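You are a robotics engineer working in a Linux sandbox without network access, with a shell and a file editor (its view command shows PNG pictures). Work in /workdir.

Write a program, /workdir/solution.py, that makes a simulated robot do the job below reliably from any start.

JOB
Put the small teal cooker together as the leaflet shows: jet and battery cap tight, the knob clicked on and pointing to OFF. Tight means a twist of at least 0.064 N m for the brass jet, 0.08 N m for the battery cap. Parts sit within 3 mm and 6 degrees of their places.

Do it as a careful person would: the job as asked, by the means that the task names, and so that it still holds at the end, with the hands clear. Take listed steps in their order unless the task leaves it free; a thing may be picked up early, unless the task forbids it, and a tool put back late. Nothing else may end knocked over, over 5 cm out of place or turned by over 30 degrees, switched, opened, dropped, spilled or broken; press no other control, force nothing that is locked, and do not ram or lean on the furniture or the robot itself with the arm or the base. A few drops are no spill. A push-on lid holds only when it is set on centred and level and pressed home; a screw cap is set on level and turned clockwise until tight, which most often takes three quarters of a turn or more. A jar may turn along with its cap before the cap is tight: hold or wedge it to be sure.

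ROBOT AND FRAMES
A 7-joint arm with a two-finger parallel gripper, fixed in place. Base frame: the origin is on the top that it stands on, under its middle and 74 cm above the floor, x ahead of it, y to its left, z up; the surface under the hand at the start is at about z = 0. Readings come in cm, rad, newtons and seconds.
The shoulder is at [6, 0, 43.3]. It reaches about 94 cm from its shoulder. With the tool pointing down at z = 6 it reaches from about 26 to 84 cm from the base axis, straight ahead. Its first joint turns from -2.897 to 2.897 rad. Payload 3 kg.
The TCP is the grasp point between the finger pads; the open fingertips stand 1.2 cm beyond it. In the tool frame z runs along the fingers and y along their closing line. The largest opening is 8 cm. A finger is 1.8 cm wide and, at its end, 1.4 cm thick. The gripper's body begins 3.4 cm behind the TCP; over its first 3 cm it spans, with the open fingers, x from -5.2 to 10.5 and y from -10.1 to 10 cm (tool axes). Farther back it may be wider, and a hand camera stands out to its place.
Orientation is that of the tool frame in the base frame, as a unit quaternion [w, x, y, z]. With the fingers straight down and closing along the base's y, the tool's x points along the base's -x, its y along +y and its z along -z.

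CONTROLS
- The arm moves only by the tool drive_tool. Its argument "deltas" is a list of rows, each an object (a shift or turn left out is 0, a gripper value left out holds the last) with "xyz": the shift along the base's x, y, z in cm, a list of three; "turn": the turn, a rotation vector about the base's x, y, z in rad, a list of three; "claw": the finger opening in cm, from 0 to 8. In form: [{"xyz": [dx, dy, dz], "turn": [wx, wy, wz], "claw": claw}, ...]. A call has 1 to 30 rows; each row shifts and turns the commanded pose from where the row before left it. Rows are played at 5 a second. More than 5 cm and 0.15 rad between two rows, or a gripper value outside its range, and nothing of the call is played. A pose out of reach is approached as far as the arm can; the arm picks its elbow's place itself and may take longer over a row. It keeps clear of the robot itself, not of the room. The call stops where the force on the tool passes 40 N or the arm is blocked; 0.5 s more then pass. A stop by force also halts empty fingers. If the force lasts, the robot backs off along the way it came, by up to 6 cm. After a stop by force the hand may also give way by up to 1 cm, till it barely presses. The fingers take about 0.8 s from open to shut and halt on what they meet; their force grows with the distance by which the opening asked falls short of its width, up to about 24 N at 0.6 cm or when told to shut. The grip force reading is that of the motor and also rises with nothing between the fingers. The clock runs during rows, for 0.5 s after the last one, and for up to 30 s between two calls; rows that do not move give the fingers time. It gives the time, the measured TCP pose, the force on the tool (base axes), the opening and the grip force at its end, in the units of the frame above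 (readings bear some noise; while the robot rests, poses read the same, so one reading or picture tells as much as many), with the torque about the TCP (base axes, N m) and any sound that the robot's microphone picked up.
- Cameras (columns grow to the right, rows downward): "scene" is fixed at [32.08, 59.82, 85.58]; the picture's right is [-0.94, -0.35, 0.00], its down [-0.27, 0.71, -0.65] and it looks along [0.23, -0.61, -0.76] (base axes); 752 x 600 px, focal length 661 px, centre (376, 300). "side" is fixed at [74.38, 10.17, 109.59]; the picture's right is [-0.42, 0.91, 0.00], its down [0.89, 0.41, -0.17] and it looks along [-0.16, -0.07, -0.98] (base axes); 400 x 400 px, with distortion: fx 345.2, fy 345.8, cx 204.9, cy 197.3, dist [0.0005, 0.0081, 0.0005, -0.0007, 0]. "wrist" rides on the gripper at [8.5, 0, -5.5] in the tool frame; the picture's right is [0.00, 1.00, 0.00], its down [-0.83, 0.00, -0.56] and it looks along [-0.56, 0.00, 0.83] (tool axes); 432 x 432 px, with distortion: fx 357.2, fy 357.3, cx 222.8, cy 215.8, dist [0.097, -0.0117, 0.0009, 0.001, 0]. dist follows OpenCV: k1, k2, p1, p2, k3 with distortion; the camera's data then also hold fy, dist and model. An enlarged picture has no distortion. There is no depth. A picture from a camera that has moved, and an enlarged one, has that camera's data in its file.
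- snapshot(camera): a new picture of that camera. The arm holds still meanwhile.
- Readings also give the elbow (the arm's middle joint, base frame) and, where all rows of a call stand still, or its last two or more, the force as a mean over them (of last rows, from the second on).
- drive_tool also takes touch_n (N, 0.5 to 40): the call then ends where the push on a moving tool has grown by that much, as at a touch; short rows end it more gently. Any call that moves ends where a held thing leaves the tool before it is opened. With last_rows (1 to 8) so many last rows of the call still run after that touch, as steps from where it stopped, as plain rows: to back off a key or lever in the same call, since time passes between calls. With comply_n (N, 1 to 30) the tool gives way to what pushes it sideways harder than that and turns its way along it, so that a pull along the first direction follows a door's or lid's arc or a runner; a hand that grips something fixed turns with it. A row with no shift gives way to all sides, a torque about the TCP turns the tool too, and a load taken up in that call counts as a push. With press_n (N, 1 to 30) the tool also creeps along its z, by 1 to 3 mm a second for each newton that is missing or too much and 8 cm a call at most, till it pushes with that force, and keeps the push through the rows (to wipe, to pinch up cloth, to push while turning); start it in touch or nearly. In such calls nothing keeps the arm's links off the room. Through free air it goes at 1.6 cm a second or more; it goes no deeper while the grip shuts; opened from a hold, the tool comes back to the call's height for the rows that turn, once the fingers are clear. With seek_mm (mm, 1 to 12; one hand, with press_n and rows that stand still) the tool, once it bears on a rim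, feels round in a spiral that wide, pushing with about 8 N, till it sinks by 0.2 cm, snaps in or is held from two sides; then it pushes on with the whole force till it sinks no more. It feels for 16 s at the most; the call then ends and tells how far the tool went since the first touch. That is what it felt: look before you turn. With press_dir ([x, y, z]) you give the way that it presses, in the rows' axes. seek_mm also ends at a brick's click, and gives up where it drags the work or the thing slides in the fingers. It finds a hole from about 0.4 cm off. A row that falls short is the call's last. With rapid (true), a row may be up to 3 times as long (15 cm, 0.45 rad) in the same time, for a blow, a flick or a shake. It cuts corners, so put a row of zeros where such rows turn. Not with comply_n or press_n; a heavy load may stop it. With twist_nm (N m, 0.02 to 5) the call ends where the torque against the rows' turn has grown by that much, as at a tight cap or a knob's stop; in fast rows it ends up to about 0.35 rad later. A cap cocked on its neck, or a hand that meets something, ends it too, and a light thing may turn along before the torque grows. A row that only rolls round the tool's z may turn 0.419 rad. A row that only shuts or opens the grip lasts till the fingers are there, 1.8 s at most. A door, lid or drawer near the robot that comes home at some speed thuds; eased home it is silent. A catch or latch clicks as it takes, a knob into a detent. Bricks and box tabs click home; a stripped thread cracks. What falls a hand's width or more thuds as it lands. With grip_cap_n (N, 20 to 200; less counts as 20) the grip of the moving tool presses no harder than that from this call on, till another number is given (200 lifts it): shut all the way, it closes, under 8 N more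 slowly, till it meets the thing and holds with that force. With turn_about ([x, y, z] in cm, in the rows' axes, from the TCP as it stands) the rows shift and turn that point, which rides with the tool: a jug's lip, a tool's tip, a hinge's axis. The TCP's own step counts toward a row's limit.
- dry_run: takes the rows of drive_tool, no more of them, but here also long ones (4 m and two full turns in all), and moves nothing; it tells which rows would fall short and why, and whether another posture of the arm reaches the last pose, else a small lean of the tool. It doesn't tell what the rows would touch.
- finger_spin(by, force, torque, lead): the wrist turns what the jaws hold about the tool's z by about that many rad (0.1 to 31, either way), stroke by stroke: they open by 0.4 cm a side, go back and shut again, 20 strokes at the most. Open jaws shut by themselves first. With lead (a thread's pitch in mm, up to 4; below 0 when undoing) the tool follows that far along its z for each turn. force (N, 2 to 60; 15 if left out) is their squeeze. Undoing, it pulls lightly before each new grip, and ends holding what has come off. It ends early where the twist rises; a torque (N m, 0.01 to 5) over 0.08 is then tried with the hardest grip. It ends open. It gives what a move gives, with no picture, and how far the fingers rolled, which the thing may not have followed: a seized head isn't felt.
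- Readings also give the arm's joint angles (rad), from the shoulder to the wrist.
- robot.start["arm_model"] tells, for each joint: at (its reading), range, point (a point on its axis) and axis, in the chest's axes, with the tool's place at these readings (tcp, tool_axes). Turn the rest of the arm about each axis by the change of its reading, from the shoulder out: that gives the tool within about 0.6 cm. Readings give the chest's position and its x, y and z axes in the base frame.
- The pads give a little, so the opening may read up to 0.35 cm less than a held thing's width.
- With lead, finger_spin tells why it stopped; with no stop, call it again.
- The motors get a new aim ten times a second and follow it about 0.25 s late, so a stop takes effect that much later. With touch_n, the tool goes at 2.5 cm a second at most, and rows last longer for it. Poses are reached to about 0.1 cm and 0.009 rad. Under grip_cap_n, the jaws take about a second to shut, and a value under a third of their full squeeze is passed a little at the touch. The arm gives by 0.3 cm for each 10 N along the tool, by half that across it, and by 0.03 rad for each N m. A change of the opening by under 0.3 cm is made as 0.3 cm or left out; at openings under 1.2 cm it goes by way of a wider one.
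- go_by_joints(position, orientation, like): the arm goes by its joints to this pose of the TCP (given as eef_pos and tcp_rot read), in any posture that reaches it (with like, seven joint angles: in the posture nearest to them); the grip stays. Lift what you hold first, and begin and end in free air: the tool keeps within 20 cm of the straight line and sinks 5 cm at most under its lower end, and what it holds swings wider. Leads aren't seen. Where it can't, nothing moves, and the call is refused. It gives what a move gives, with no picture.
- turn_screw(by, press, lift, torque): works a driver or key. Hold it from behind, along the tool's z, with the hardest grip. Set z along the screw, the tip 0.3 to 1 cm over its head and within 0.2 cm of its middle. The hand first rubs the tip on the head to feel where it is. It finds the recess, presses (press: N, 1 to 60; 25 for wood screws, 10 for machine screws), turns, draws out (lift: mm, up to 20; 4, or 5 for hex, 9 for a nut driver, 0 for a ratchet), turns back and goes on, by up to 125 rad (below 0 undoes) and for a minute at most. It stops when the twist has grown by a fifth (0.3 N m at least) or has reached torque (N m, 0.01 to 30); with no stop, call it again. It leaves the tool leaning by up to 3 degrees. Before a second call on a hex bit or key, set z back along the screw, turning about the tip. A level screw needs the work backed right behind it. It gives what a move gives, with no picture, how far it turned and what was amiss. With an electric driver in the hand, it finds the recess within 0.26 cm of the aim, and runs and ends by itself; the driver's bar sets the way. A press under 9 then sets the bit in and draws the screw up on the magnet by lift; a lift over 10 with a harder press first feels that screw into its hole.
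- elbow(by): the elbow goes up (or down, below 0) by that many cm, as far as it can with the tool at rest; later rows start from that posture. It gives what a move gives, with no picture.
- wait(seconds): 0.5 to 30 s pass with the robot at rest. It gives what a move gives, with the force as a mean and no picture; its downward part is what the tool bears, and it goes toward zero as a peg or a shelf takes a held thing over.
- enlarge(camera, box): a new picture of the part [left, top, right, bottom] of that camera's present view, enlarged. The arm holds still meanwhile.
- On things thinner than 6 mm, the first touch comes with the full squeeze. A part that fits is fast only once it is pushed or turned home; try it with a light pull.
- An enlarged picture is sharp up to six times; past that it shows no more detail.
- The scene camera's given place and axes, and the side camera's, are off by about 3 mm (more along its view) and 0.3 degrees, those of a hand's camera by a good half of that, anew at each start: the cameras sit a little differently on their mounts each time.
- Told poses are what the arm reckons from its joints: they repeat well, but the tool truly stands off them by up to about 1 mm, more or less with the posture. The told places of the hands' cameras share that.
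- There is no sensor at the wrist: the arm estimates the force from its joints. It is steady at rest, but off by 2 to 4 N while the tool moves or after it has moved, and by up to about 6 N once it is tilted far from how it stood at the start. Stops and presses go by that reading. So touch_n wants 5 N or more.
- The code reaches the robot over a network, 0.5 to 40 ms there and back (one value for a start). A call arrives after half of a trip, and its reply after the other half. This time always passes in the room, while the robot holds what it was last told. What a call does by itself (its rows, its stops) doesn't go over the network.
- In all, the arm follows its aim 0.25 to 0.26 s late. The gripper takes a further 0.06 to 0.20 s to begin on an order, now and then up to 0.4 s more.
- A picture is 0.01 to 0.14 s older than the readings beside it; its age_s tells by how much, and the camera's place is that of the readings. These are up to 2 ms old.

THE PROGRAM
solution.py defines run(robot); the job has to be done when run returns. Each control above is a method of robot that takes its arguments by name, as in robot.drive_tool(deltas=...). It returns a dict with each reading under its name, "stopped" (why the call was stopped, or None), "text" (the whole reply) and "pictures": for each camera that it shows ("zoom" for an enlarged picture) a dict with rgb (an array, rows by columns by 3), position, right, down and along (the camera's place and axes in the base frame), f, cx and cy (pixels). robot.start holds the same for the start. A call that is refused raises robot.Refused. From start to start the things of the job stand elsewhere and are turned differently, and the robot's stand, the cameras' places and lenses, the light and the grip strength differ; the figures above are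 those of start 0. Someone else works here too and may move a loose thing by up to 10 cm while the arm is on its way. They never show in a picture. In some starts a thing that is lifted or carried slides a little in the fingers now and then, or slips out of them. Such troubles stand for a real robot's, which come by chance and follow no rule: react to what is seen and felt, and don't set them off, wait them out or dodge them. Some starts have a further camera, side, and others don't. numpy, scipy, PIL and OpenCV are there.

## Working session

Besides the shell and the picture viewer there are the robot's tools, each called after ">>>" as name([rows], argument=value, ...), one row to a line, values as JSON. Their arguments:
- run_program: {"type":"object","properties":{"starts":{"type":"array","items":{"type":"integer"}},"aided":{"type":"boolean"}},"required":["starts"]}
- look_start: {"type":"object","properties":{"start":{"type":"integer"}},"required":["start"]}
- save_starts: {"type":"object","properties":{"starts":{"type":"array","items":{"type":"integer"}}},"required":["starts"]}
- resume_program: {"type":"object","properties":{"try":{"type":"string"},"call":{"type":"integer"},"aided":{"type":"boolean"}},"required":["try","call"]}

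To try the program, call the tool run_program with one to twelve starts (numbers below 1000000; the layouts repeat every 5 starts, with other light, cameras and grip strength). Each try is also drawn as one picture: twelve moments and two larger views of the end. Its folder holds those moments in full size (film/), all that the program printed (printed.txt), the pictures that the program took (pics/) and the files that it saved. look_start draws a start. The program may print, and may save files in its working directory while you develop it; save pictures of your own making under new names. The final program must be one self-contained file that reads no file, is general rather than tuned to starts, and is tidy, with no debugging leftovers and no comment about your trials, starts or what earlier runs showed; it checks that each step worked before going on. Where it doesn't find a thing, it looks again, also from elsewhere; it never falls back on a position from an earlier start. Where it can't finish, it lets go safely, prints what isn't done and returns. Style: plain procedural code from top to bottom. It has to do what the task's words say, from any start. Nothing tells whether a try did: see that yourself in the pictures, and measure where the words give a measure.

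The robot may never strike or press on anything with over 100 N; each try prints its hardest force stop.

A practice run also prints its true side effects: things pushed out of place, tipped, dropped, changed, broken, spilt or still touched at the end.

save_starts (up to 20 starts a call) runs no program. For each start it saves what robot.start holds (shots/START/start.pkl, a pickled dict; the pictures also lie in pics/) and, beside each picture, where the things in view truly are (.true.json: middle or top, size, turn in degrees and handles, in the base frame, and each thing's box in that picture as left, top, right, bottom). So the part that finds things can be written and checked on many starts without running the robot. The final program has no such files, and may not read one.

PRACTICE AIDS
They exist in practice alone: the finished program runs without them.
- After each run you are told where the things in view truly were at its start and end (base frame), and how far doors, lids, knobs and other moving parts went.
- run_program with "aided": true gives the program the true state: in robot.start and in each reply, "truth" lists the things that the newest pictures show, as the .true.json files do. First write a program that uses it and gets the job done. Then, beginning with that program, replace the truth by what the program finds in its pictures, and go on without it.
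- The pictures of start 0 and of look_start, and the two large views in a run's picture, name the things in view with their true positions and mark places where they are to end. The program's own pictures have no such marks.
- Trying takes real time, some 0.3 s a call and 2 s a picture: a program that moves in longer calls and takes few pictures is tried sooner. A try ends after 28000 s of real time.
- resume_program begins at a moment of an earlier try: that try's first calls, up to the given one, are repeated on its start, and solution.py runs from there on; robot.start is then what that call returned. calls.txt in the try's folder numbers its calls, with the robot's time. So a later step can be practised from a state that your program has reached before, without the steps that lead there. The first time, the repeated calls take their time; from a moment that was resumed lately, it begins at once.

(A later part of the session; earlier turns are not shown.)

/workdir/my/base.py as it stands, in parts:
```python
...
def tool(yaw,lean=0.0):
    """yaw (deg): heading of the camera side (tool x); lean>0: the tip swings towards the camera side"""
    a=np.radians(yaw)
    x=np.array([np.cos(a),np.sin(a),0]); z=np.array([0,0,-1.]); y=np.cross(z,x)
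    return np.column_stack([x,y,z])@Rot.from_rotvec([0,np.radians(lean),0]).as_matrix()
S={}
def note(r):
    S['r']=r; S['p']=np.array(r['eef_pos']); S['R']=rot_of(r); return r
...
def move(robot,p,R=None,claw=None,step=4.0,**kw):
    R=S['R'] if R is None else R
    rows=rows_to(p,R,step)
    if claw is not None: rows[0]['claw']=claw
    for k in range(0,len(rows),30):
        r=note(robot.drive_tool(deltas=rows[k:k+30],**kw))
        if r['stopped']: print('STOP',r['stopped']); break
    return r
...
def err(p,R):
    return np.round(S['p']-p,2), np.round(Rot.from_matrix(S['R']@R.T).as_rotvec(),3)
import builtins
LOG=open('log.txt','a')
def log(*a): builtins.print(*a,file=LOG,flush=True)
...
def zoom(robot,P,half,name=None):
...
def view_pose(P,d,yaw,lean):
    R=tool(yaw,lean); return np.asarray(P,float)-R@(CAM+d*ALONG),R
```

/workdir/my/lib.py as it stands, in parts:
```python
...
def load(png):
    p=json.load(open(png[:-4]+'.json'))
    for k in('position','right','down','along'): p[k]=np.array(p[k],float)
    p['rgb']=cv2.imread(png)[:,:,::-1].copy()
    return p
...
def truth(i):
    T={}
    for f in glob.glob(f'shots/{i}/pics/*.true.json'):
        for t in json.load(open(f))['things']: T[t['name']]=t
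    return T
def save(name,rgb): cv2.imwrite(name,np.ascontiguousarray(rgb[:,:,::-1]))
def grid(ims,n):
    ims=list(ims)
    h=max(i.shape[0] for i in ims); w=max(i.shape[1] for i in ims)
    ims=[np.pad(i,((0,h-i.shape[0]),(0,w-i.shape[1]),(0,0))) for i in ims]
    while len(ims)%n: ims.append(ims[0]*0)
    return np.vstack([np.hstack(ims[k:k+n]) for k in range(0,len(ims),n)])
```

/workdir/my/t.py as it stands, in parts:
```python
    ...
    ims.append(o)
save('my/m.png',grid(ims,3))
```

>>> run_program(starts=[0], aided=true)

```text
start 0: the program ran to its end; ended at 30 s after 39 calls; force stops 0; side effects: none; picture: runs/005_start0/film.png
truly, at the start (base frame, cm): small teal cooker middle [49.9, -8.3, 4.2], turned 136.0 degrees; mixing tube middle [39.9, 11.6, 3.1], turned 138.0 degrees; copper air collar middle [33.7, 16.9, 1.7], turned 138.0 degrees; spill dish middle [27.7, 5.4, 1.8], turned 138.0 degrees; burner cup middle [26.2, 22.3, 2.1], turned 138.0 degrees; brass flame ring middle [42.1, 19.8, 1.9], turned 138.0 degrees; black burner disc middle [35.0, 25.9, 1.7], turned 138.0 degrees; black pot rest middle [65.6, -31.6, 4.3], turned 135.0 degrees; spark battery middle [15.4, 11.0, 3.5], turned 138.0 degrees; chrome dial ring middle [83.0, -25.7, 1.5], turned 135.0 degrees; brass jet middle [71.0, -13.7, 1.9], turned 135.0 degrees; battery cap middle [20.0, 16.0, 2.4], turned 138.0 degrees; pointer knob middle [76.9, -19.6, 2.3], turned 135.0 degrees; cooker leaflet middle [29.3, -29.4, 13.3], turned 132.0 degrees
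truly, at the end (base frame, cm): small teal cooker middle [49.9, -8.3, 4.2], turned 136.0 degrees; mixing tube middle [39.9, 11.6, 3.1], turned 138.0 degrees; copper air collar middle [33.7, 16.9, 1.7], turned 138.0 degrees; spill dish middle [27.7, 5.4, 1.8], turned 138.0 degrees; burner cup middle [26.2, 22.3, 2.1], turned 138.0 degrees; brass flame ring middle [42.1, 19.8, 1.9], turned 138.0 degrees; black burner disc middle [35.0, 25.9, 1.7], turned 138.0 degrees; black pot rest middle [65.6, -31.6, 4.3], turned 135.0 degrees; spark battery middle [15.4, 11.0, 3.5], turned 138.0 degrees; chrome dial ring middle [83.0, -25.7, 1.5], turned 135.0 degrees; brass jet middle [71.0, -13.7, 1.9], turned 135.0 degrees; battery cap middle [20.0, 16.0, 2.4], turned 138.0 degrees; pointer knob middle [76.9, -19.6, 2.3], turned 135.0 degrees; cooker parts board middle [30.0, 14.0, 1.1], turned 138.0 degrees
```

```bash
cd /workdir; d=$(ls -d runs/* | tail -1); echo $d; ls $d; cut -c1-300 $d/log.txt
```

```text
runs/005_start0
battery_side.pkl
battery_top.pkl
calls.txt
cap_side.pkl
cap_top.pkl
collar_side.pkl
collar_top.pkl
cooker_top.pkl
cup_side.pkl
cup_top.pkl
disc_side.pkl
disc_top.pkl
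dish_side.pkl
dish_top.pkl
film
film.png
log.txt
pics
printed.txt
ring_side.pkl
ring_top.pkl
solution.py
tube_side.pkl
tube_top.pkl
cooker_top [53.7 -8.3 32.7] (array([ 0.07, -0.05,  0.1 ]), array([ 0.002, -0.005, -0.007])) [0.361, 0.33, -0.546, 1.927, 0.058, 1.511, -0.225]
tube_top [43.8 11.6 15.8] (array([-0.03,  0.04, -0.15]), array([-0.005,  0.005,  0.004])) [0.555, 0.424, -0.297, 2.3, 0.291, 1.047, 0.019]
collar_top [37.6 16.9 14.4] (array([ 0.01, -0.02,  0.03]), array([ 0.005, -0.001,  0.003])) [0.656, 0.368, -0.236, 2.445, 0.393, 0.935, 0.079]
ring_top [46.  19.8 14.6] (array([ 0.01,  0.01, -0.03]), array([ 0.003,  0.003, -0.003])) [0.609, 0.532, -0.223, 2.133, 0.374, 1.091, 0.11]
disc_top [38.9 25.9 14.4] (array([ 0.02, -0.04,  0.07]), array([-0.004, -0.001, -0.005])) [0.738, 0.457, -0.169, 2.271, 0.456, 0.993, 0.209]
cup_top [30.1 22.3 14.8] (array([-0.11, -0.04, -0.06]), array([-0.001, -0.003,  0.004])) [0.766, 0.281, -0.133, 2.585, 0.503, 0.845, 0.182]
dish_top [31.6  5.4 14.5] (array([-0.01,  0.02,  0.01]), array([ 0.001, -0.001,  0.002])) [0.552, 0.222, -0.351, 2.731, 0.25, 0.806, -0.045]
cap_top [23.9 16.  15.1] (array([ 0.01, -0.06, -0.03]), array([-0.001, -0.001, -0.004])) [0.716, 0.127, -0.122, 2.847, 0.503, 0.744, 0.122]
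battery_top [19.3 11.  16.2] (array([0.06, 0.06, 0.06]), array([ 0.001,  0.001, -0.002])) [2.288, 0.782, -1.442, 2.953, 1.183, 1.306, -0.412]
battery_side [33.4 14.2 17.5] (array([11.28, -4.17, 12.04]), array([ 0.133, -0.456,  0.212])) [1.883, 1.721, -1.785, 2.564, 1.461, 1.82, 2.072]
cap_side [38.  19.2 16.4] (array([ 6.57, -9.12, 12.93]), array([ 0.138, -0.446,  0.21 ])) [1.88, 1.716, -1.782, 2.562, 1.457, 1.826, 2.07]
dish_side [45.7  8.6 15.8] (array([-1.04,  1.06, 12.49]), array([ 0.126, -0.403,  0.2  ])) [1.854, 1.721, -1.758, 2.536, 1.449, 1.841, 2.072]
cup_side [44.2 25.5 16.1] (array([  0.41, -15.68,  12.04]), array([ 0.126, -0.403,  0.2  ])) [1.859, 1.723, -1.754, 2.538, 1.452, 1.84, 2.075]
disc_side [53.  29.1 15.7] (array([ -8.24, -19.12,  12.28]), array([ 0.131, -0.393,  0.199])) [1.85, 1.714, -1.751, 2.527, 1.45, 1.845, 2.075]
collar_side [51.7 20.1 15.7] (array([ -6.85, -10.1 ,  12.07]), array([ 0.128, -0.385,  0.199])) [1.845, 1.714, -1.745, 2.519, 1.449, 1.847, 2.077]
ring_side [60.1 23.  15.9] (array([-14.87, -12.83,  11.67]), array([ 0.129, -0.376,  0.207])) [1.831, 1.723, -1.742, 2.501, 1.452, 1.857, 2.072]
tube_side [57.9 14.8 17.1] (array([-12.26,  -4.65,  10.13]), array([ 0.136, -0.364,  0.204])) [1.812, 1.714, -1.733, 2.484, 1.454, 1.859, 2.068]
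```

```bash
cd /workdir; cat > my/v.py <<'E'
import sys; sys.path.insert(0,'my')
from lib import *
d=sys.argv[1]; n=int(sys.argv[2]); ims=[]
for k in sys.argv[3:]:
    if k.isdigit():
        f=glob.glob(f'{d}/pics/{int(k):03d}_*.png')[0]; im=load(f)['rgb']
    else: im=pickle.load(open(f'{d}/{k}.pkl','rb'))['rgb'].copy()
    cv2.putText(im,k,(3,14),0,0.5,(255,255,0),1); ims.append(im)
save('my/m.png',grid(ims,n))
E
python3 my/v.py runs/005_start0 4 cooker_top 2 tube_top collar_top ring_top disc_top cup_top dish_top cap_top battery_top dish_side cup_side
```

```text
Traceback (most recent call last):
  File "/workdir/my/v.py", line 6, in <module>
    f=glob.glob(f'{d}/pics/{int(k):03d}_*.png')[0]; im=load(f)['rgb']
      ~~~~~~~~~~~~~~~~~~~~~~~~~~~~~~~~~~~~~~~~~^^^
IndexError: list index out of range
```

View /workdir/my/m.png

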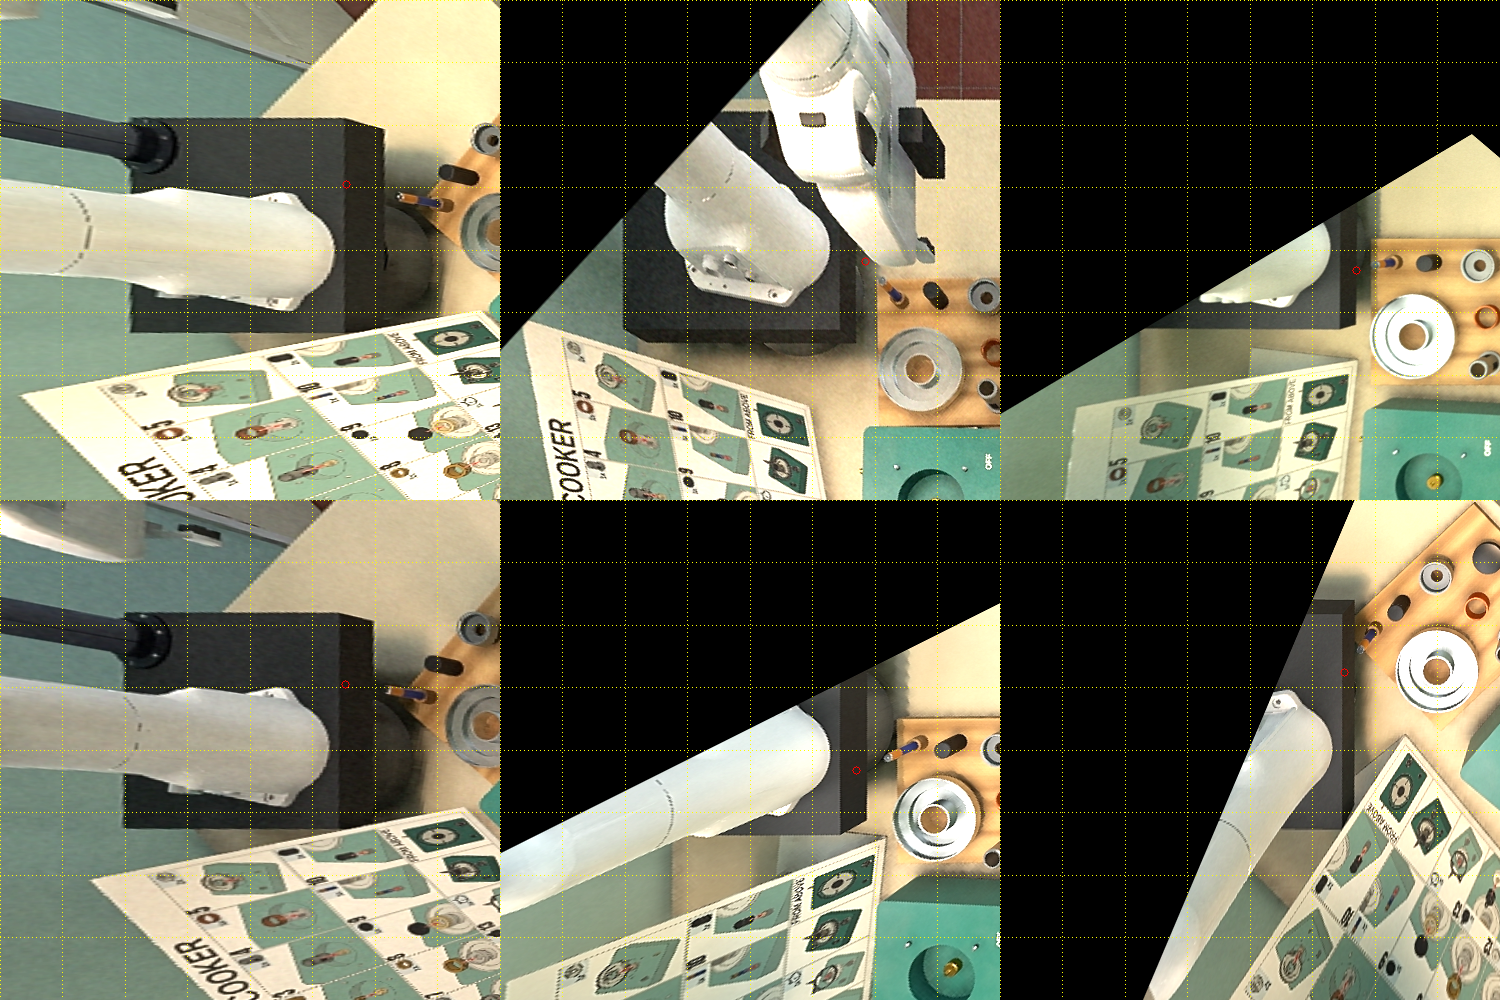

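```bash
cd /workdir; ls runs/005_start0/pics | head -12; python3 my/v.py runs/005_start0 4 cooker_top tube_top collar_top ring_top disc_top cup_top dish_top cap_top battery_top dish_side cup_side cap_side
```

```text
000_scene.json
000_scene.png
000_side.json
000_side.png
000_wrist.json
000_wrist.png
003_zoom.json
003_zoom.png
004_wrist.json
004_wrist.png
007_zoom.json
007_zoom.png
```

View /workdir/my/m.png

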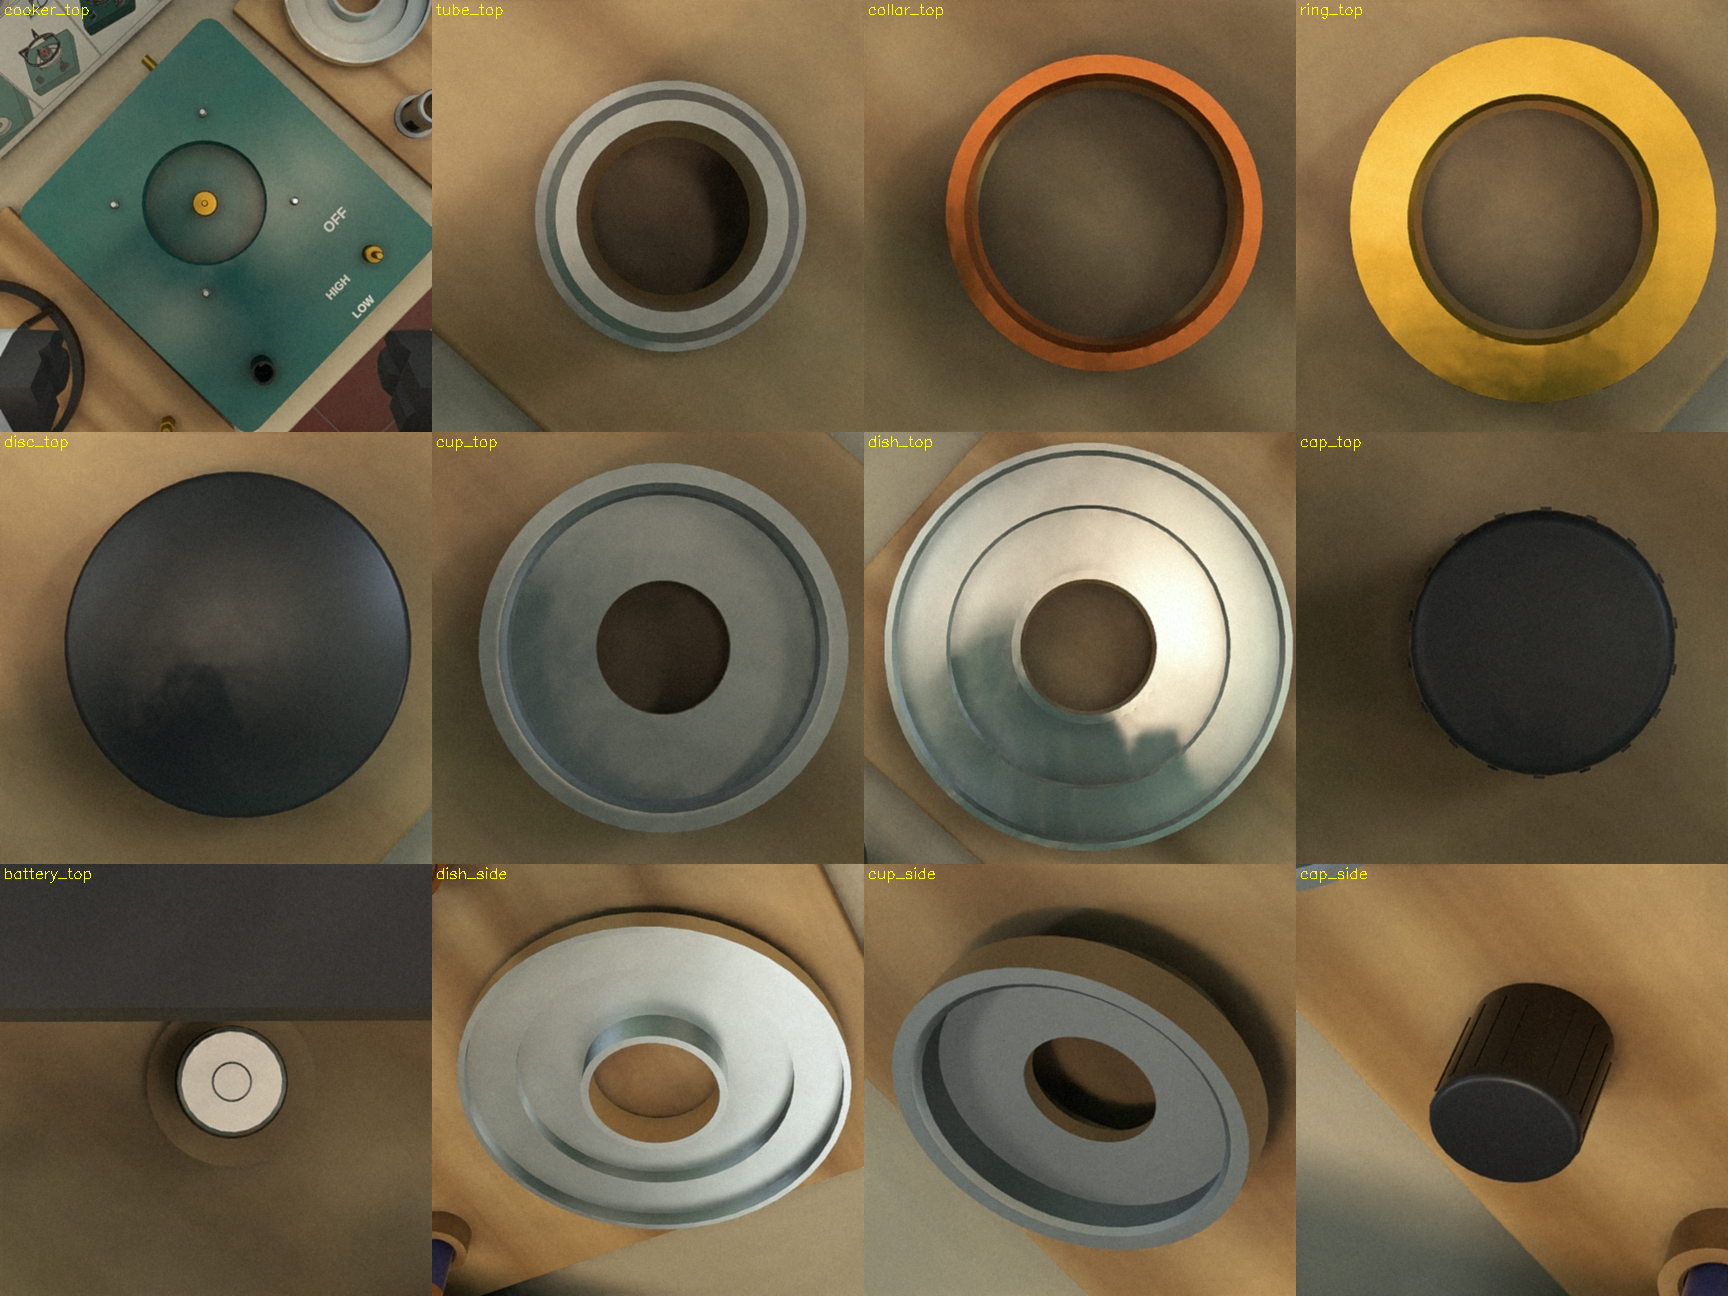

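```bash
cd /workdir; cat >> my/base.py <<'E'
def arm_init(start):
    m=start['arm_model']
    S['arm']=dict(at=np.array(m['at']),lo=np.array(m['range'])[:,0],hi=np.array(m['range'])[:,1],pt=np.array(m['point'])+np.array(start['chest position']),ax=np.array([a/np.linalg.norm(a) for a in np.array(m['axis'])]),tcp=np.array(m['tcp'])+np.array(start['chest position']),R=Rot.from_matrix(np.array(m['tool_axes']).T).as_matrix())
def fk(q):
    A=S['arm']; M=np.eye(3); t=np.zeros(3); pts=[]; axs=[]
    Rs=Rot.from_rotvec(A['ax']*(np.asarray(q)-A['at'])[:,None]).as_matrix()
    for i in range(7):
        pts.append(M@A['pt'][i]+t); axs.append(M@A['ax'][i])
        t=t+M@(A['pt'][i]-Rs[i]@A['pt'][i]); M=M@Rs[i]
    return M@A['tcp']+t,M@A['R'],np.array(pts),np.array(axs)
def ik(p,R,q=None):
    A=S['arm']
    if q is None:
        w=np.asarray(p)-R[:,2]*20
        az=np.arctan2(w[1],w[0]-6)
        x=R[:,0]; y=R[:,1]; rel=np.arctan2(-y[0],y[1])
        j7=az-rel; j7=(j7+3.93)%(2*np.pi)-3.93
        q=np.array([az,0.3,0,2.0,0,1.0,j7])
    q=np.clip(np.array(q,float),A['lo'],A['hi'])
    for it in range(60):
        P,M,pts,axs=fk(q)
        e=np.r_[(p-P)/30,Rot.from_matrix(R@M.T).as_rotvec()]
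        J=np.vstack([np.cross(axs,P-pts).T/30,axs.T])
        Ji=J.T@np.linalg.inv(J@J.T+1e-4*np.eye(6))
        g=np.zeros(7); g[2]=-q[2]*0.3*(it<45)
        dq=Ji@e+(np.eye(7)-Ji@J)@g
        dq*=min(1,0.4/(np.abs(dq).max()+1e-9))
        q=np.clip(q+dq,A['lo'],A['hi'])
    return q,np.linalg.norm(e[:3])*30,np.linalg.norm(e[3:]),np.minimum(q-A['lo'],A['hi']-q).min()
E
cat > my/t.py <<'E'
import sys,os; sys.path.insert(0,'my')
from lib import truth
exec(open('my/base.py').read().replace("open('log.txt','a')","sys.stdout"))
s=pickle.load(open('shots/0/start.pkl','rb')); arm_init(s)
np.set_printoptions(precision=2,suppress=True,linewidth=200)
print(fk([0.555, 0.424, -0.297, 2.3, 0.291, 1.047, 0.019])[:2], tool(180,34))
print(fk([2.288, 0.782, -1.442, 2.953, 1.183, 1.306, -0.412])[0])
print(fk(np.zeros(7)))
for i in (0,1,3):
  print(i)
  for n,t in truth(i).items():
    if 'board' in n or 'leaf' in n: continue
    c=np.array(t['centre']); c[2]=max(c[2],2.3); az=np.degrees(np.arctan2(c[1],c[0]-6))
    out=[]
    for l in range(-40,61,10):
        q,e1,e2,m=ik(c,tool(az+180,l)); out.append('%5.2f'%m if e1<0.05 else '  -  ')
    print('%20s'%n,'r=%.1f'%np.hypot(c[0]-6,c[1]),' '.join(out))
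E
python3 my/t.py
```

```text
(array([43.83, 11.57, 15.65]), array([[-0.83, -0.  , -0.56],
       [ 0.  ,  1.  , -0.01],
       [ 0.56, -0.01, -0.83]])) [[-0.83  0.   -0.56]
 [ 0.    1.    0.  ]
 [ 0.56  0.   -0.83]]
[19.35 11.06 16.26]
(array([ -2.81,  -0.01, 133.99]), array([[ 1., -0., -0.],
       [ 0.,  1., -0.],
       [ 0.,  0.,  1.]]), array([[  6.01,   0.  ,  43.29],
       [  6.01,   0.  ,  43.29],
       [  6.01,  -0.  ,  74.89],
       [ 14.25,   0.  ,  74.9 ],
       [  6.  ,  -0.01, 113.3 ],
       [  6.  ,  -0.01, 113.3 ],
       [ -2.81,  -0.01, 123.99]]), array([[ 0.,  0.,  1.],
       [-0.,  1.,  0.],
       [-0., -0.,  1.],
       [-0.,  1.,  0.],
       [-0., -0.,  1.],
       [-0.,  1.,  0.],
       [-0., -0.,  1.]]))
0
   small teal cooker r=44.7   -     -    0.05  0.33  0.61  0.70  0.83  0.97  0.88  0.78  0.66
         mixing tube r=35.8   -     -     -    0.09  0.38  0.45  0.56  0.68  0.82  0.90  0.79
   copper air collar r=32.4   -     -     -     -    0.29  0.38  0.47  0.59  0.72  0.86  0.82
          spill dish r=22.4   -     -     -     -     -    0.14  0.21  0.31  0.42  0.55  0.69
          burner cup r=30.1   -     -     -     -    0.22  0.32  0.41  0.52  0.65  0.78  0.84
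    brass flame ring r=41.2   -     -     -    0.22  0.51  0.62  0.74  0.87  0.89  0.80  0.68
   black burner disc r=38.9   -     -     -    0.16  0.45  0.55  0.66  0.79  0.92  0.83  0.72
      black pot rest r=67.5  0.07  0.32  0.58  0.75  0.72  0.65  0.52   -     -     -     -  
       spark battery r=14.5   -     -     -     -     -     -    0.02  0.10  0.20  0.32  0.45
    chrome dial ring r=81.2  0.29  0.32  0.29   -     -     -     -     -     -     -     -  
           brass jet r=66.4  0.04  0.28  0.54  0.71  0.69  0.63  0.51  0.25   -     -     -  
         battery cap r=21.3   -     -     -     -     -    0.11  0.18  0.28  0.39  0.52  0.65
        pointer knob r=73.6  0.23  0.47  0.56  0.55  0.48  0.31   -     -     -     -     -  
1
   small teal cooker r=45.9   -     -    0.08  0.36  0.64  0.74  0.87  0.95  0.86  0.76  0.63
         mixing tube r=34.9   -     -     -    0.06  0.35  0.43  0.53  0.65  0.78  0.91  0.81
   copper air collar r=30.5   -     -     -     -    0.23  0.33  0.42  0.53  0.66  0.80  0.84
          spill dish r=22.0   -     -     -     -     -    0.13  0.20  0.30  0.42  0.54  0.67
          burner cup r=26.8   -     -     -     -    0.12  0.24  0.32  0.43  0.55  0.68  0.82
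    brass flame ring r=39.4   -     -     -    0.17  0.46  0.57  0.68  0.81  0.92  0.82  0.71
   black burner disc r=36.1   -     -     -    0.09  0.38  0.48  0.58  0.70  0.84  0.87  0.77
      black pot rest r=70.3  0.15  0.40  0.66  0.68  0.64  0.55  0.35   -     -     -     -  
       spark battery r=11.5   -     -     -     -     -     -     -    0.04  0.14  0.25  0.37
    chrome dial ring r=83.5  0.18  0.19   -     -     -     -     -     -     -     -     -  
           brass jet r=68.2  0.08  0.33  0.59  0.68  0.65  0.57  0.43   -     -     -     -  
         battery cap r=18.1   -     -     -     -     -    0.05  0.11  0.20  0.31  0.43  0.56
        pointer knob r=75.5  0.29  0.50  0.51  0.48  0.39   -     -     -     -     -     -  
3
   small teal cooker r=44.2   -     -    0.03  0.32  0.59  0.69  0.81  0.95  0.89  0.79  0.67
         mixing tube r=35.4   -     -     -    0.08  0.36  0.44  0.55  0.67  0.80  0.90  0.80
   copper air collar r=32.5   -     -     -     -    0.29  0.38  0.47  0.59  0.72  0.86  0.82
          spill dish r=21.7   -     -     -     -     -    0.12  0.20  0.29  0.41  0.53  0.67
          burner cup r=30.8   -     -     -     -    0.24  0.33  0.43  0.54  0.67  0.81  0.84
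    brass flame ring r=41.2   -     -     -    0.22  0.50  0.62  0.74  0.87  0.89  0.80  0.68
   black burner disc r=39.4   -     -     -    0.17  0.46  0.57  0.68  0.81  0.92  0.82  0.71
      black pot rest r=67.7  0.08  0.33  0.59  0.74  0.71  0.64  0.51   -     -     -     -  
       spark battery r=15.4   -     -     -     -     -     -    0.04  0.12  0.22  0.34  0.47
    chrome dial ring r=81.8  0.27  0.30  0.25   -     -     -     -     -     -     -     -  
           brass jet r=67.2  0.06  0.30  0.56  0.70  0.67  0.60  0.48   -     -     -     -  
         battery cap r=22.1   -     -     -     -     -    0.13  0.20  0.30  0.42  0.54  0.68
        pointer knob r=74.2  0.25  0.49  0.55  0.53  0.45  0.23   -     -     -     -     -  
```

```bash
cd /workdir; cat >> my/base.py <<'E'
def travel(robot,p,R,zmin=0,claw=None):
    q0=np.array(S['r']['joint angles']); q1,e1,e2,m=ik(np.asarray(p,float),R)
    if e1>0.1: log('UNREACHABLE',p); return None
    poses=[]
    for s in np.linspace(0,1,200)[1:]:
        P,M=fk(q0+(q1-q0)*s)[:2]; P[2]=max(P[2],min(zmin,S['p'][2]+s*150,p[2]+(1-s)*150)); poses.append((P,M))
    poses[-1]=(np.asarray(p,float),R)
    rows=[]; a,A=S['p'],S['R']
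    for k,(P,M) in enumerate(poses):
        w=Rot.from_matrix(M@A.T).as_rotvec()
        if k==len(poses)-1 or np.linalg.norm(P-a)>3 or np.linalg.norm(w)>0.11:
            rows.append({'xyz':(P-a).tolist(),'turn':w.tolist()}); a,A=P,M
    if claw is not None: rows[0]['claw']=claw
    for k in range(0,len(rows),30):
        r=note(robot.drive_tool(deltas=rows[k:k+30]))
        if r['stopped']: log('STOP',r['stopped']); break
    return r
E
cat > my/e1.py <<'E'
def run(robot):
    note(robot.start); arm_init(robot.start)
    T={t['name']:t for t in robot.start['truth']}
    def C(n): return np.array(T[n]['centre'])
    c=C('small teal cooker'); a=np.radians(T['small teal cooker']['yaw'])
    ex=np.array([np.cos(a),np.sin(a),0]); ey=np.array([-np.sin(a),np.cos(a),0])
    def shot(name,P,d,yaw,lean,half):
        p,R=view_pose(P,d,yaw,lean)
        r=travel(robot,p,R,zmin=20)
        if r is None: return
        log(name,np.round(p,1),err(p,R),r['joint angles'])
        zoom(robot,P,half,name)
    move(robot,[50,-5,35],tool(180))
    F=dict(boss=[48.6,-9.9,4.5],stem=[52.7,4.6,7.4],btube=[62.6,-5,7.4],stud=[48.6,-2,6.5])
    for k,P in F.items(): shot(k+'_top',P,22,180,34,2.5)
    for k,P in F.items(): shot(k+'_side',P,26,180,-10,2.5)
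    for k,P in F.items(): shot(k+'_side2',P,26,60,-15,2.5)
    for n,half in [('mixing tube',3.2),('copper air collar',3),('brass flame ring',3.6),('black burner disc',3.6),('burner cup',3.6),('spill dish',8.2),('battery cap',2.5),('spark battery',3.2)]:
        k=n.split()[-1]
        shot(k+'_side',C(n),30,0,-25,half)
    for n,half in [('brass jet',1.5),('pointer knob',3),('chrome dial ring',3.3),('black pot rest',11)]:
        k=n.replace('dial ring','dial').split()[-1]
        shot(k+'_top',C(n),22 if half<5 else 30,-15,34,half)
    for n,half in [('brass jet',1.5),('pointer knob',3),('chrome dial ring',3.3),('black pot rest',11)]:
        k=n.replace('dial ring','dial').split()[-1]
        shot(k+'_side',C(n),26 if half<5 else 32,165,-20,half)
E
cat my/base.py my/e1.py > solution.py
```

```text
(no output)
```

>>> run_program(starts=[0], aided=true)

```text
start 0: the program ran to its end; ended at 89 s after 60 calls; force stops 0; side effects: none; picture: runs/006_start0/film.png
truly, at the start (base frame, cm): small teal cooker middle [49.9, -8.3, 4.2], turned 136.0 degrees; mixing tube middle [39.9, 11.6, 3.1], turned 138.0 degrees; copper air collar middle [33.7, 16.9, 1.7], turned 138.0 degrees; spill dish middle [27.7, 5.4, 1.8], turned 138.0 degrees; burner cup middle [26.2, 22.3, 2.1], turned 138.0 degrees; brass flame ring middle [42.1, 19.8, 1.9], turned 138.0 degrees; black burner disc middle [35.0, 25.9, 1.7], turned 138.0 degrees; black pot rest middle [65.6, -31.6, 4.3], turned 135.0 degrees; spark battery middle [15.4, 11.0, 3.5], turned 138.0 degrees; chrome dial ring middle [83.0, -25.7, 1.5], turned 135.0 degrees; brass jet middle [71.0, -13.7, 1.9], turned 135.0 degrees; battery cap middle [20.0, 16.0, 2.4], turned 138.0 degrees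; pointer knob middle [76.9, -19.6, 2.3], turned 135.0 degrees; cooker leaflet middle [29.3, -29.4, 13.3], turned 132.0 degrees
truly, at the end (base frame, cm): small teal cooker middle [49.9, -8.3, 4.2], turned 136.0 degrees; mixing tube middle [39.9, 11.6, 3.1], turned 138.0 degrees; copper air collar middle [33.7, 16.9, 1.7], turned 138.0 degrees; spill dish middle [27.7, 5.4, 1.8], turned 138.0 degrees; burner cup middle [26.2, 22.3, 2.1], turned 138.0 degrees; brass flame ring middle [42.1, 19.8, 1.9], turned 138.0 degrees; black burner disc middle [35.0, 25.9, 1.7], turned 138.0 degrees; black pot rest middle [65.6, -31.6, 4.3], turned 135.0 degrees; spark battery middle [15.4, 11.0, 3.5], turned 138.0 degrees; chrome dial ring middle [83.0, -25.7, 1.5], turned 135.0 degrees; brass jet middle [71.0, -13.7, 1.9], turned 135.0 degrees; battery cap middle [20.0, 16.0, 2.4], turned 138.0 degrees; pointer knob middle [76.9, -19.6, 2.3], turned 135.0 degrees; cooker leaflet middle [29.3, -29.4, 13.3], turned 132.0 degrees; cooker parts board middle [69.4, -27.7, 0.5], turned 135.0 degrees
```

```bash
cd /workdir; d=$(ls -d runs/* | tail -1); echo $d; cut -c1-300 $d/log.txt; python3 my/v.py $d 4 {boss,stem,btube,stud}_top {boss,stem,btube,stud}_side {boss,stem,btube,stud}_side2
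```

```text
runs/006_start0
boss_top [52.5 -9.9 17.2] (array([0.08, 0.02, 0.04]), array([-0.002, -0.001, -0.008])) [0.244, 0.583, -0.435, 2.007, 0.138, 1.192, -0.278]
stem_top [56.6  4.6 20.1] (array([-0.04, -0.01,  0.  ]), array([ 0.001, -0.001,  0.002])) [0.367, 0.579, -0.318, 1.871, 0.202, 1.321, -0.07]
btube_top [66.5 -5.  20.1] (array([ 0.04, -0.08, -0.02]), array([ 0.008, -0.001, -0.002])) [0.183, 0.88, -0.354, 1.353, 0.202, 1.548, -0.199]
stud_top [52.5 -2.  19.2] (array([-0.08,  0.08,  0.09]), array([-0.006,  0.003,  0.002])) [0.351, 0.508, -0.398, 2.046, 0.161, 1.23, -0.161]
boss_side [39.8 -9.9 19.2] (array([-0.01, -0.04, -0.05]), array([-0.002, -0.004,  0.002])) [0.197, 0.04, -0.302, 2.899, 0.866, 0.038, -0.969]
stem_side [43.9  4.6 22.1] (array([ 0.09, -0.04,  0.01]), array([0.006, 0.   , 0.001])) [0.276, -0.045, -0.183, 2.885, -0.147, 0.127, 0.236]
btube_side [53.8 -5.  22.1] (array([-0.02,  0.05,  0.  ]), array([-0.004,  0.004, -0.002])) [0.101, 0.168, -0.18, 2.576, 0.164, 0.234, -0.23]
stud_side [39.8 -2.  21.2] (array([-0.02,  0.05, -0.06]), array([-0.   , -0.004,  0.   ])) [0.047, -0.103, -0.113, 3.021, -0.007, 0.045, -0.061]
boss_side2 [53.6 -1.2 18.4] (array([-0.02, -0.08,  0.02]), array([-0.001, -0.001, -0.001])) [0.808, 0.431, -0.742, 2.377, 0.129, 0.597, 2.075]
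stem_side2 [57.7 13.3 21.3] (array([ 0.04, -0.05,  0.02]), array([0.   , 0.003, 0.007])) [0.017, 0.407, 0.281, 2.115, -0.384, 0.867, -3.625]
btube_side2 [67.6  3.7 21.3] (array([-0.06,  0.11, -0.01]), array([ 0.005, -0.002, -0.009])) [0.85, 0.792, -0.838, 1.81, 0.442, 0.963, 1.946]
stud_side2 [53.6  6.7 20.4] (array([-0.01, -0.1 ,  0.02]), array([-0.001, -0.008,  0.004])) [1.353, 0.663, -1.115, 2.318, 0.579, 0.791, 1.899]
tube_side [55.7 11.6 17.1] (array([ 0.02,  0.07, -0.04]), array([0.006, 0.009, 0.001])) [0.288, 0.534, -0.089, 2.004, 0.159, 1.049, -3.051]
collar_side [49.5 16.9 15.7] (array([0.04, 0.  , 0.05]), array([-0.   , -0.007, -0.002])) [0.38, 0.457, -0.049, 2.192, 0.202, 0.913, -2.965]
ring_side [57.9 19.8 15.9] (array([-0.  , -0.08,  0.01]), array([ 0.005,  0.003, -0.003])) [0.372, 0.651, -0.054, 1.829, 0.195, 1.091, -2.946]
disc_side [50.8 25.9 15.7] (array([-0.02,  0.08, -0.08]), array([-0.007,  0.003,  0.008])) [0.449, 0.562, 0.024, 2.007, 0.209, 0.983, -2.827]
cup_side [42.  22.3 16.1] (array([-0.04,  0.  ,  0.09]), array([-0.001, -0.003, -0.006])) [0.463, 0.353, 0.031, 2.367, 0.26, 0.824, -2.857]
dish_side [43.5  5.4 15.8] (array([-0.01,  0.02, -0.06]), array([0.005, 0.001, 0.003])) [0.293, 0.302, -0.157, 2.477, 0.147, 0.808, -3.138]
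cap_side [35.8 16.  16.4] (array([-0.01, -0.01,  0.04]), array([0.   , 0.001, 0.002])) [0.429, 0.192, 0.005, 2.635, 0.267, 0.731, -2.944]
battery_side [31.2 11.  17.5] (array([ 0.02, -0.08, -0.04]), array([0.002, 0.001, 0.002])) [0.386, 0.037, -0.03, 2.829, 0.232, 0.7, -2.998]
jet_top [ 67.3 -12.7  14.6] (array([-0.  ,  0.03, -0.02]), array([-0.002, -0.005, -0.003])) [-0.159, 0.702, -0.009, 2.204, 0.148, -0.365, -3.192]
knob_top [ 73.2 -18.6  15. ] (array([-0.01, -0.05,  0.09]), array([ 0.004, -0.003, -0.006])) [-0.286, 0.796, 0.019, 1.95, 0.021, -0.199, -3.173]
dial_top [ 79.3 -24.7  14.2] (array([ 0.03,  0.06, -0.09]), array([0.   , 0.006, 0.004])) [-0.379, 0.976, 0.066, 1.595, 0.028, -0.014, -3.271]
rest_top [ 61.9 -30.6  25. ] (array([-0.01,  0.  ,  0.01]), array([-0.005,  0.   ,  0.002])) [-0.96, 0.483, 0.403, 2.244, -0.253, -0.113, -3.276]
jet_side [ 60.2 -10.8  14.8] (array([0.02, 0.02, 0.01]), array([ 0.003,  0.006, -0.003])) [0.169, 0.56, -0.197, 2.253, 1.161, 0.014, -0.876]
knob_side [ 66.1 -16.7  15.2] (array([ 0.05, -0.02,  0.02]), array([-0.001, -0.002, -0.001])) [0.154, 0.675, -0.326, 2.051, 0.983, 0.164, -0.761]
dial_side [ 72.2 -22.8  14.4] (array([-0.08, -0.08,  0.02]), array([-0.001,  0.   ,  0.001])) [0.082, 0.853, -0.398, 1.761, 0.901, 0.326, -0.703]
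rest_side [ 50.1 -27.4  20.7] (array([ 0.04,  0.08, -0.03]), array([-0.003, -0.005, -0.005])) [-0.091, 0.325, -0.339, 2.416, 1.166, 0.164, -1.262]
```

View /workdir/my/m.png

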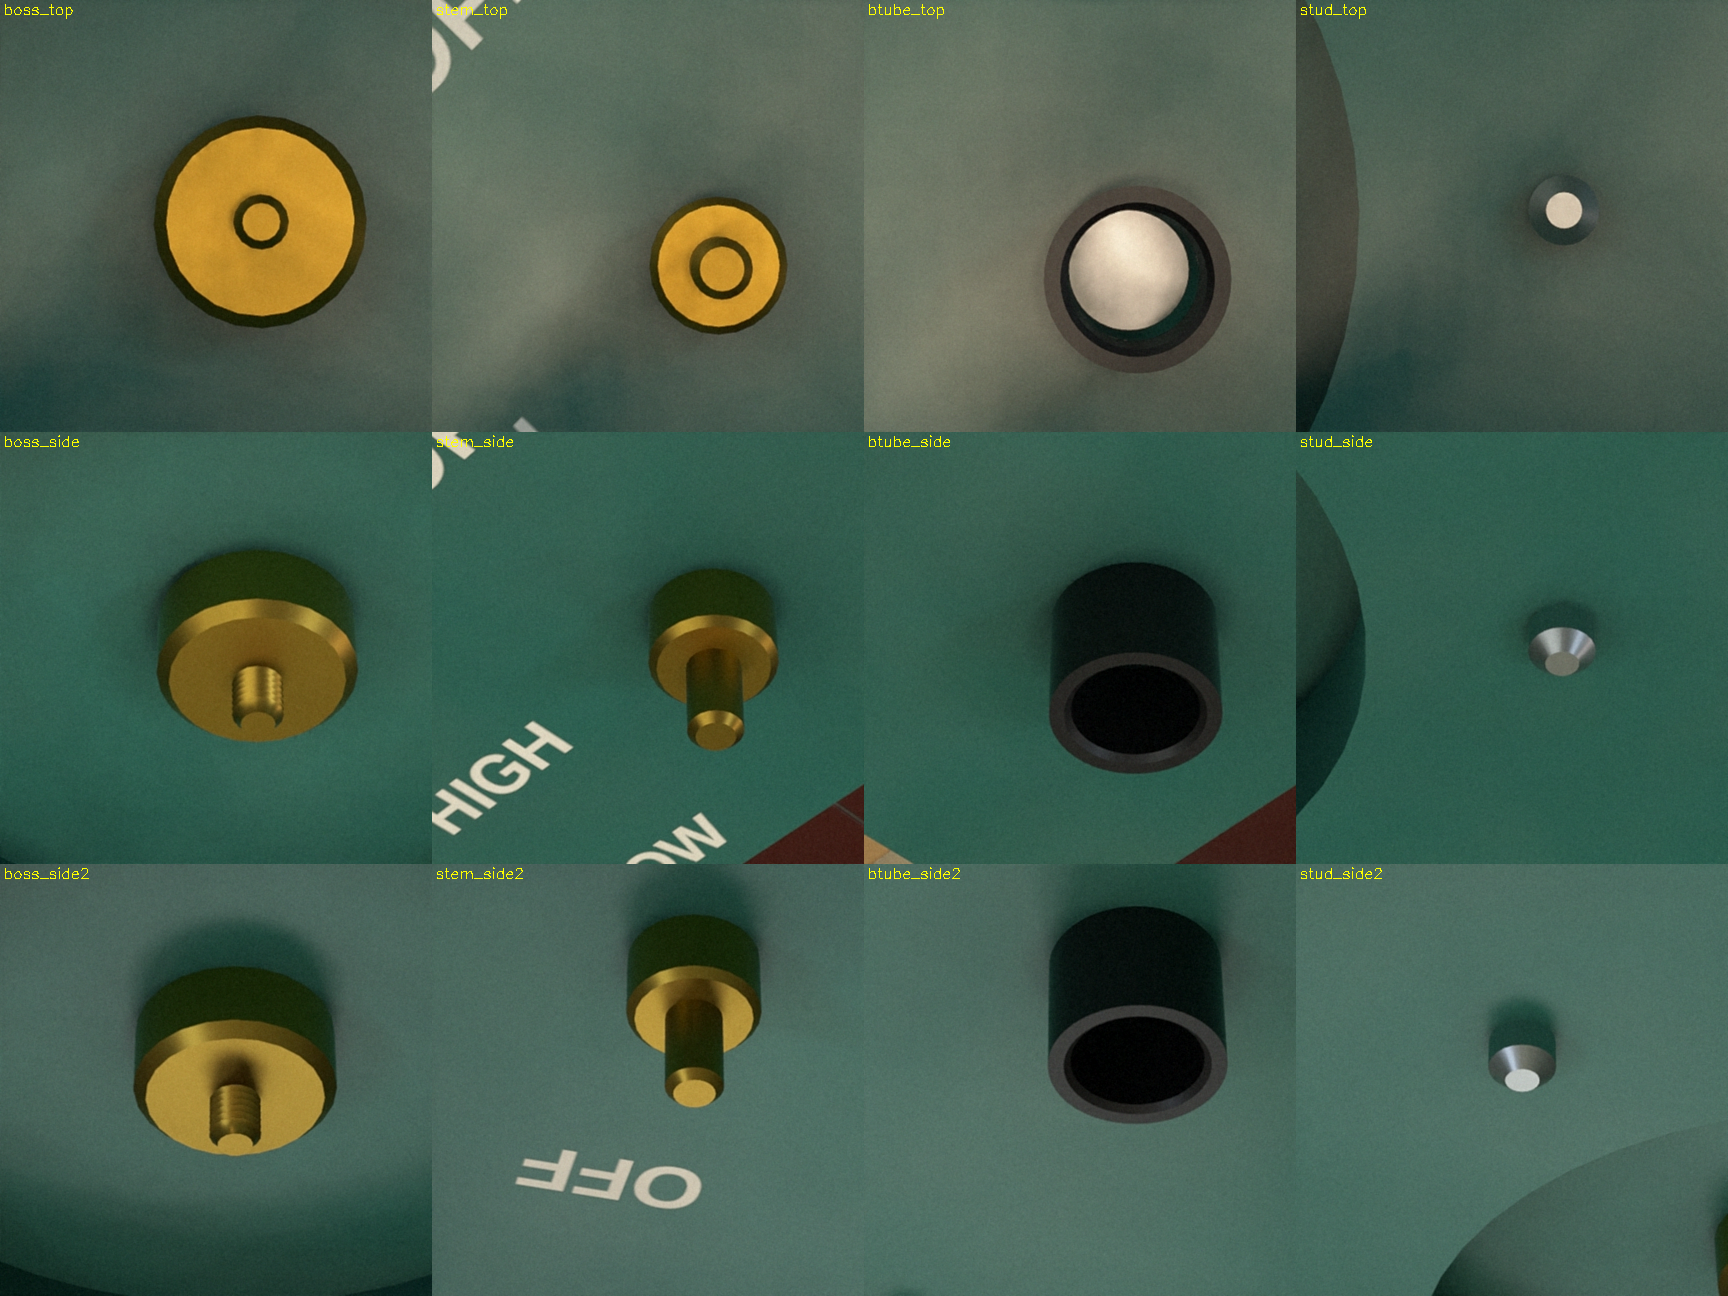

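```bash
cd /workdir; d=runs/006_start0; python3 my/v.py $d 4 {tube,collar,ring,disc,cup,dish,cap,battery}_side {jet,knob,dial,rest}_top {jet,knob,dial,rest}_side
```

```text
(no output)
```

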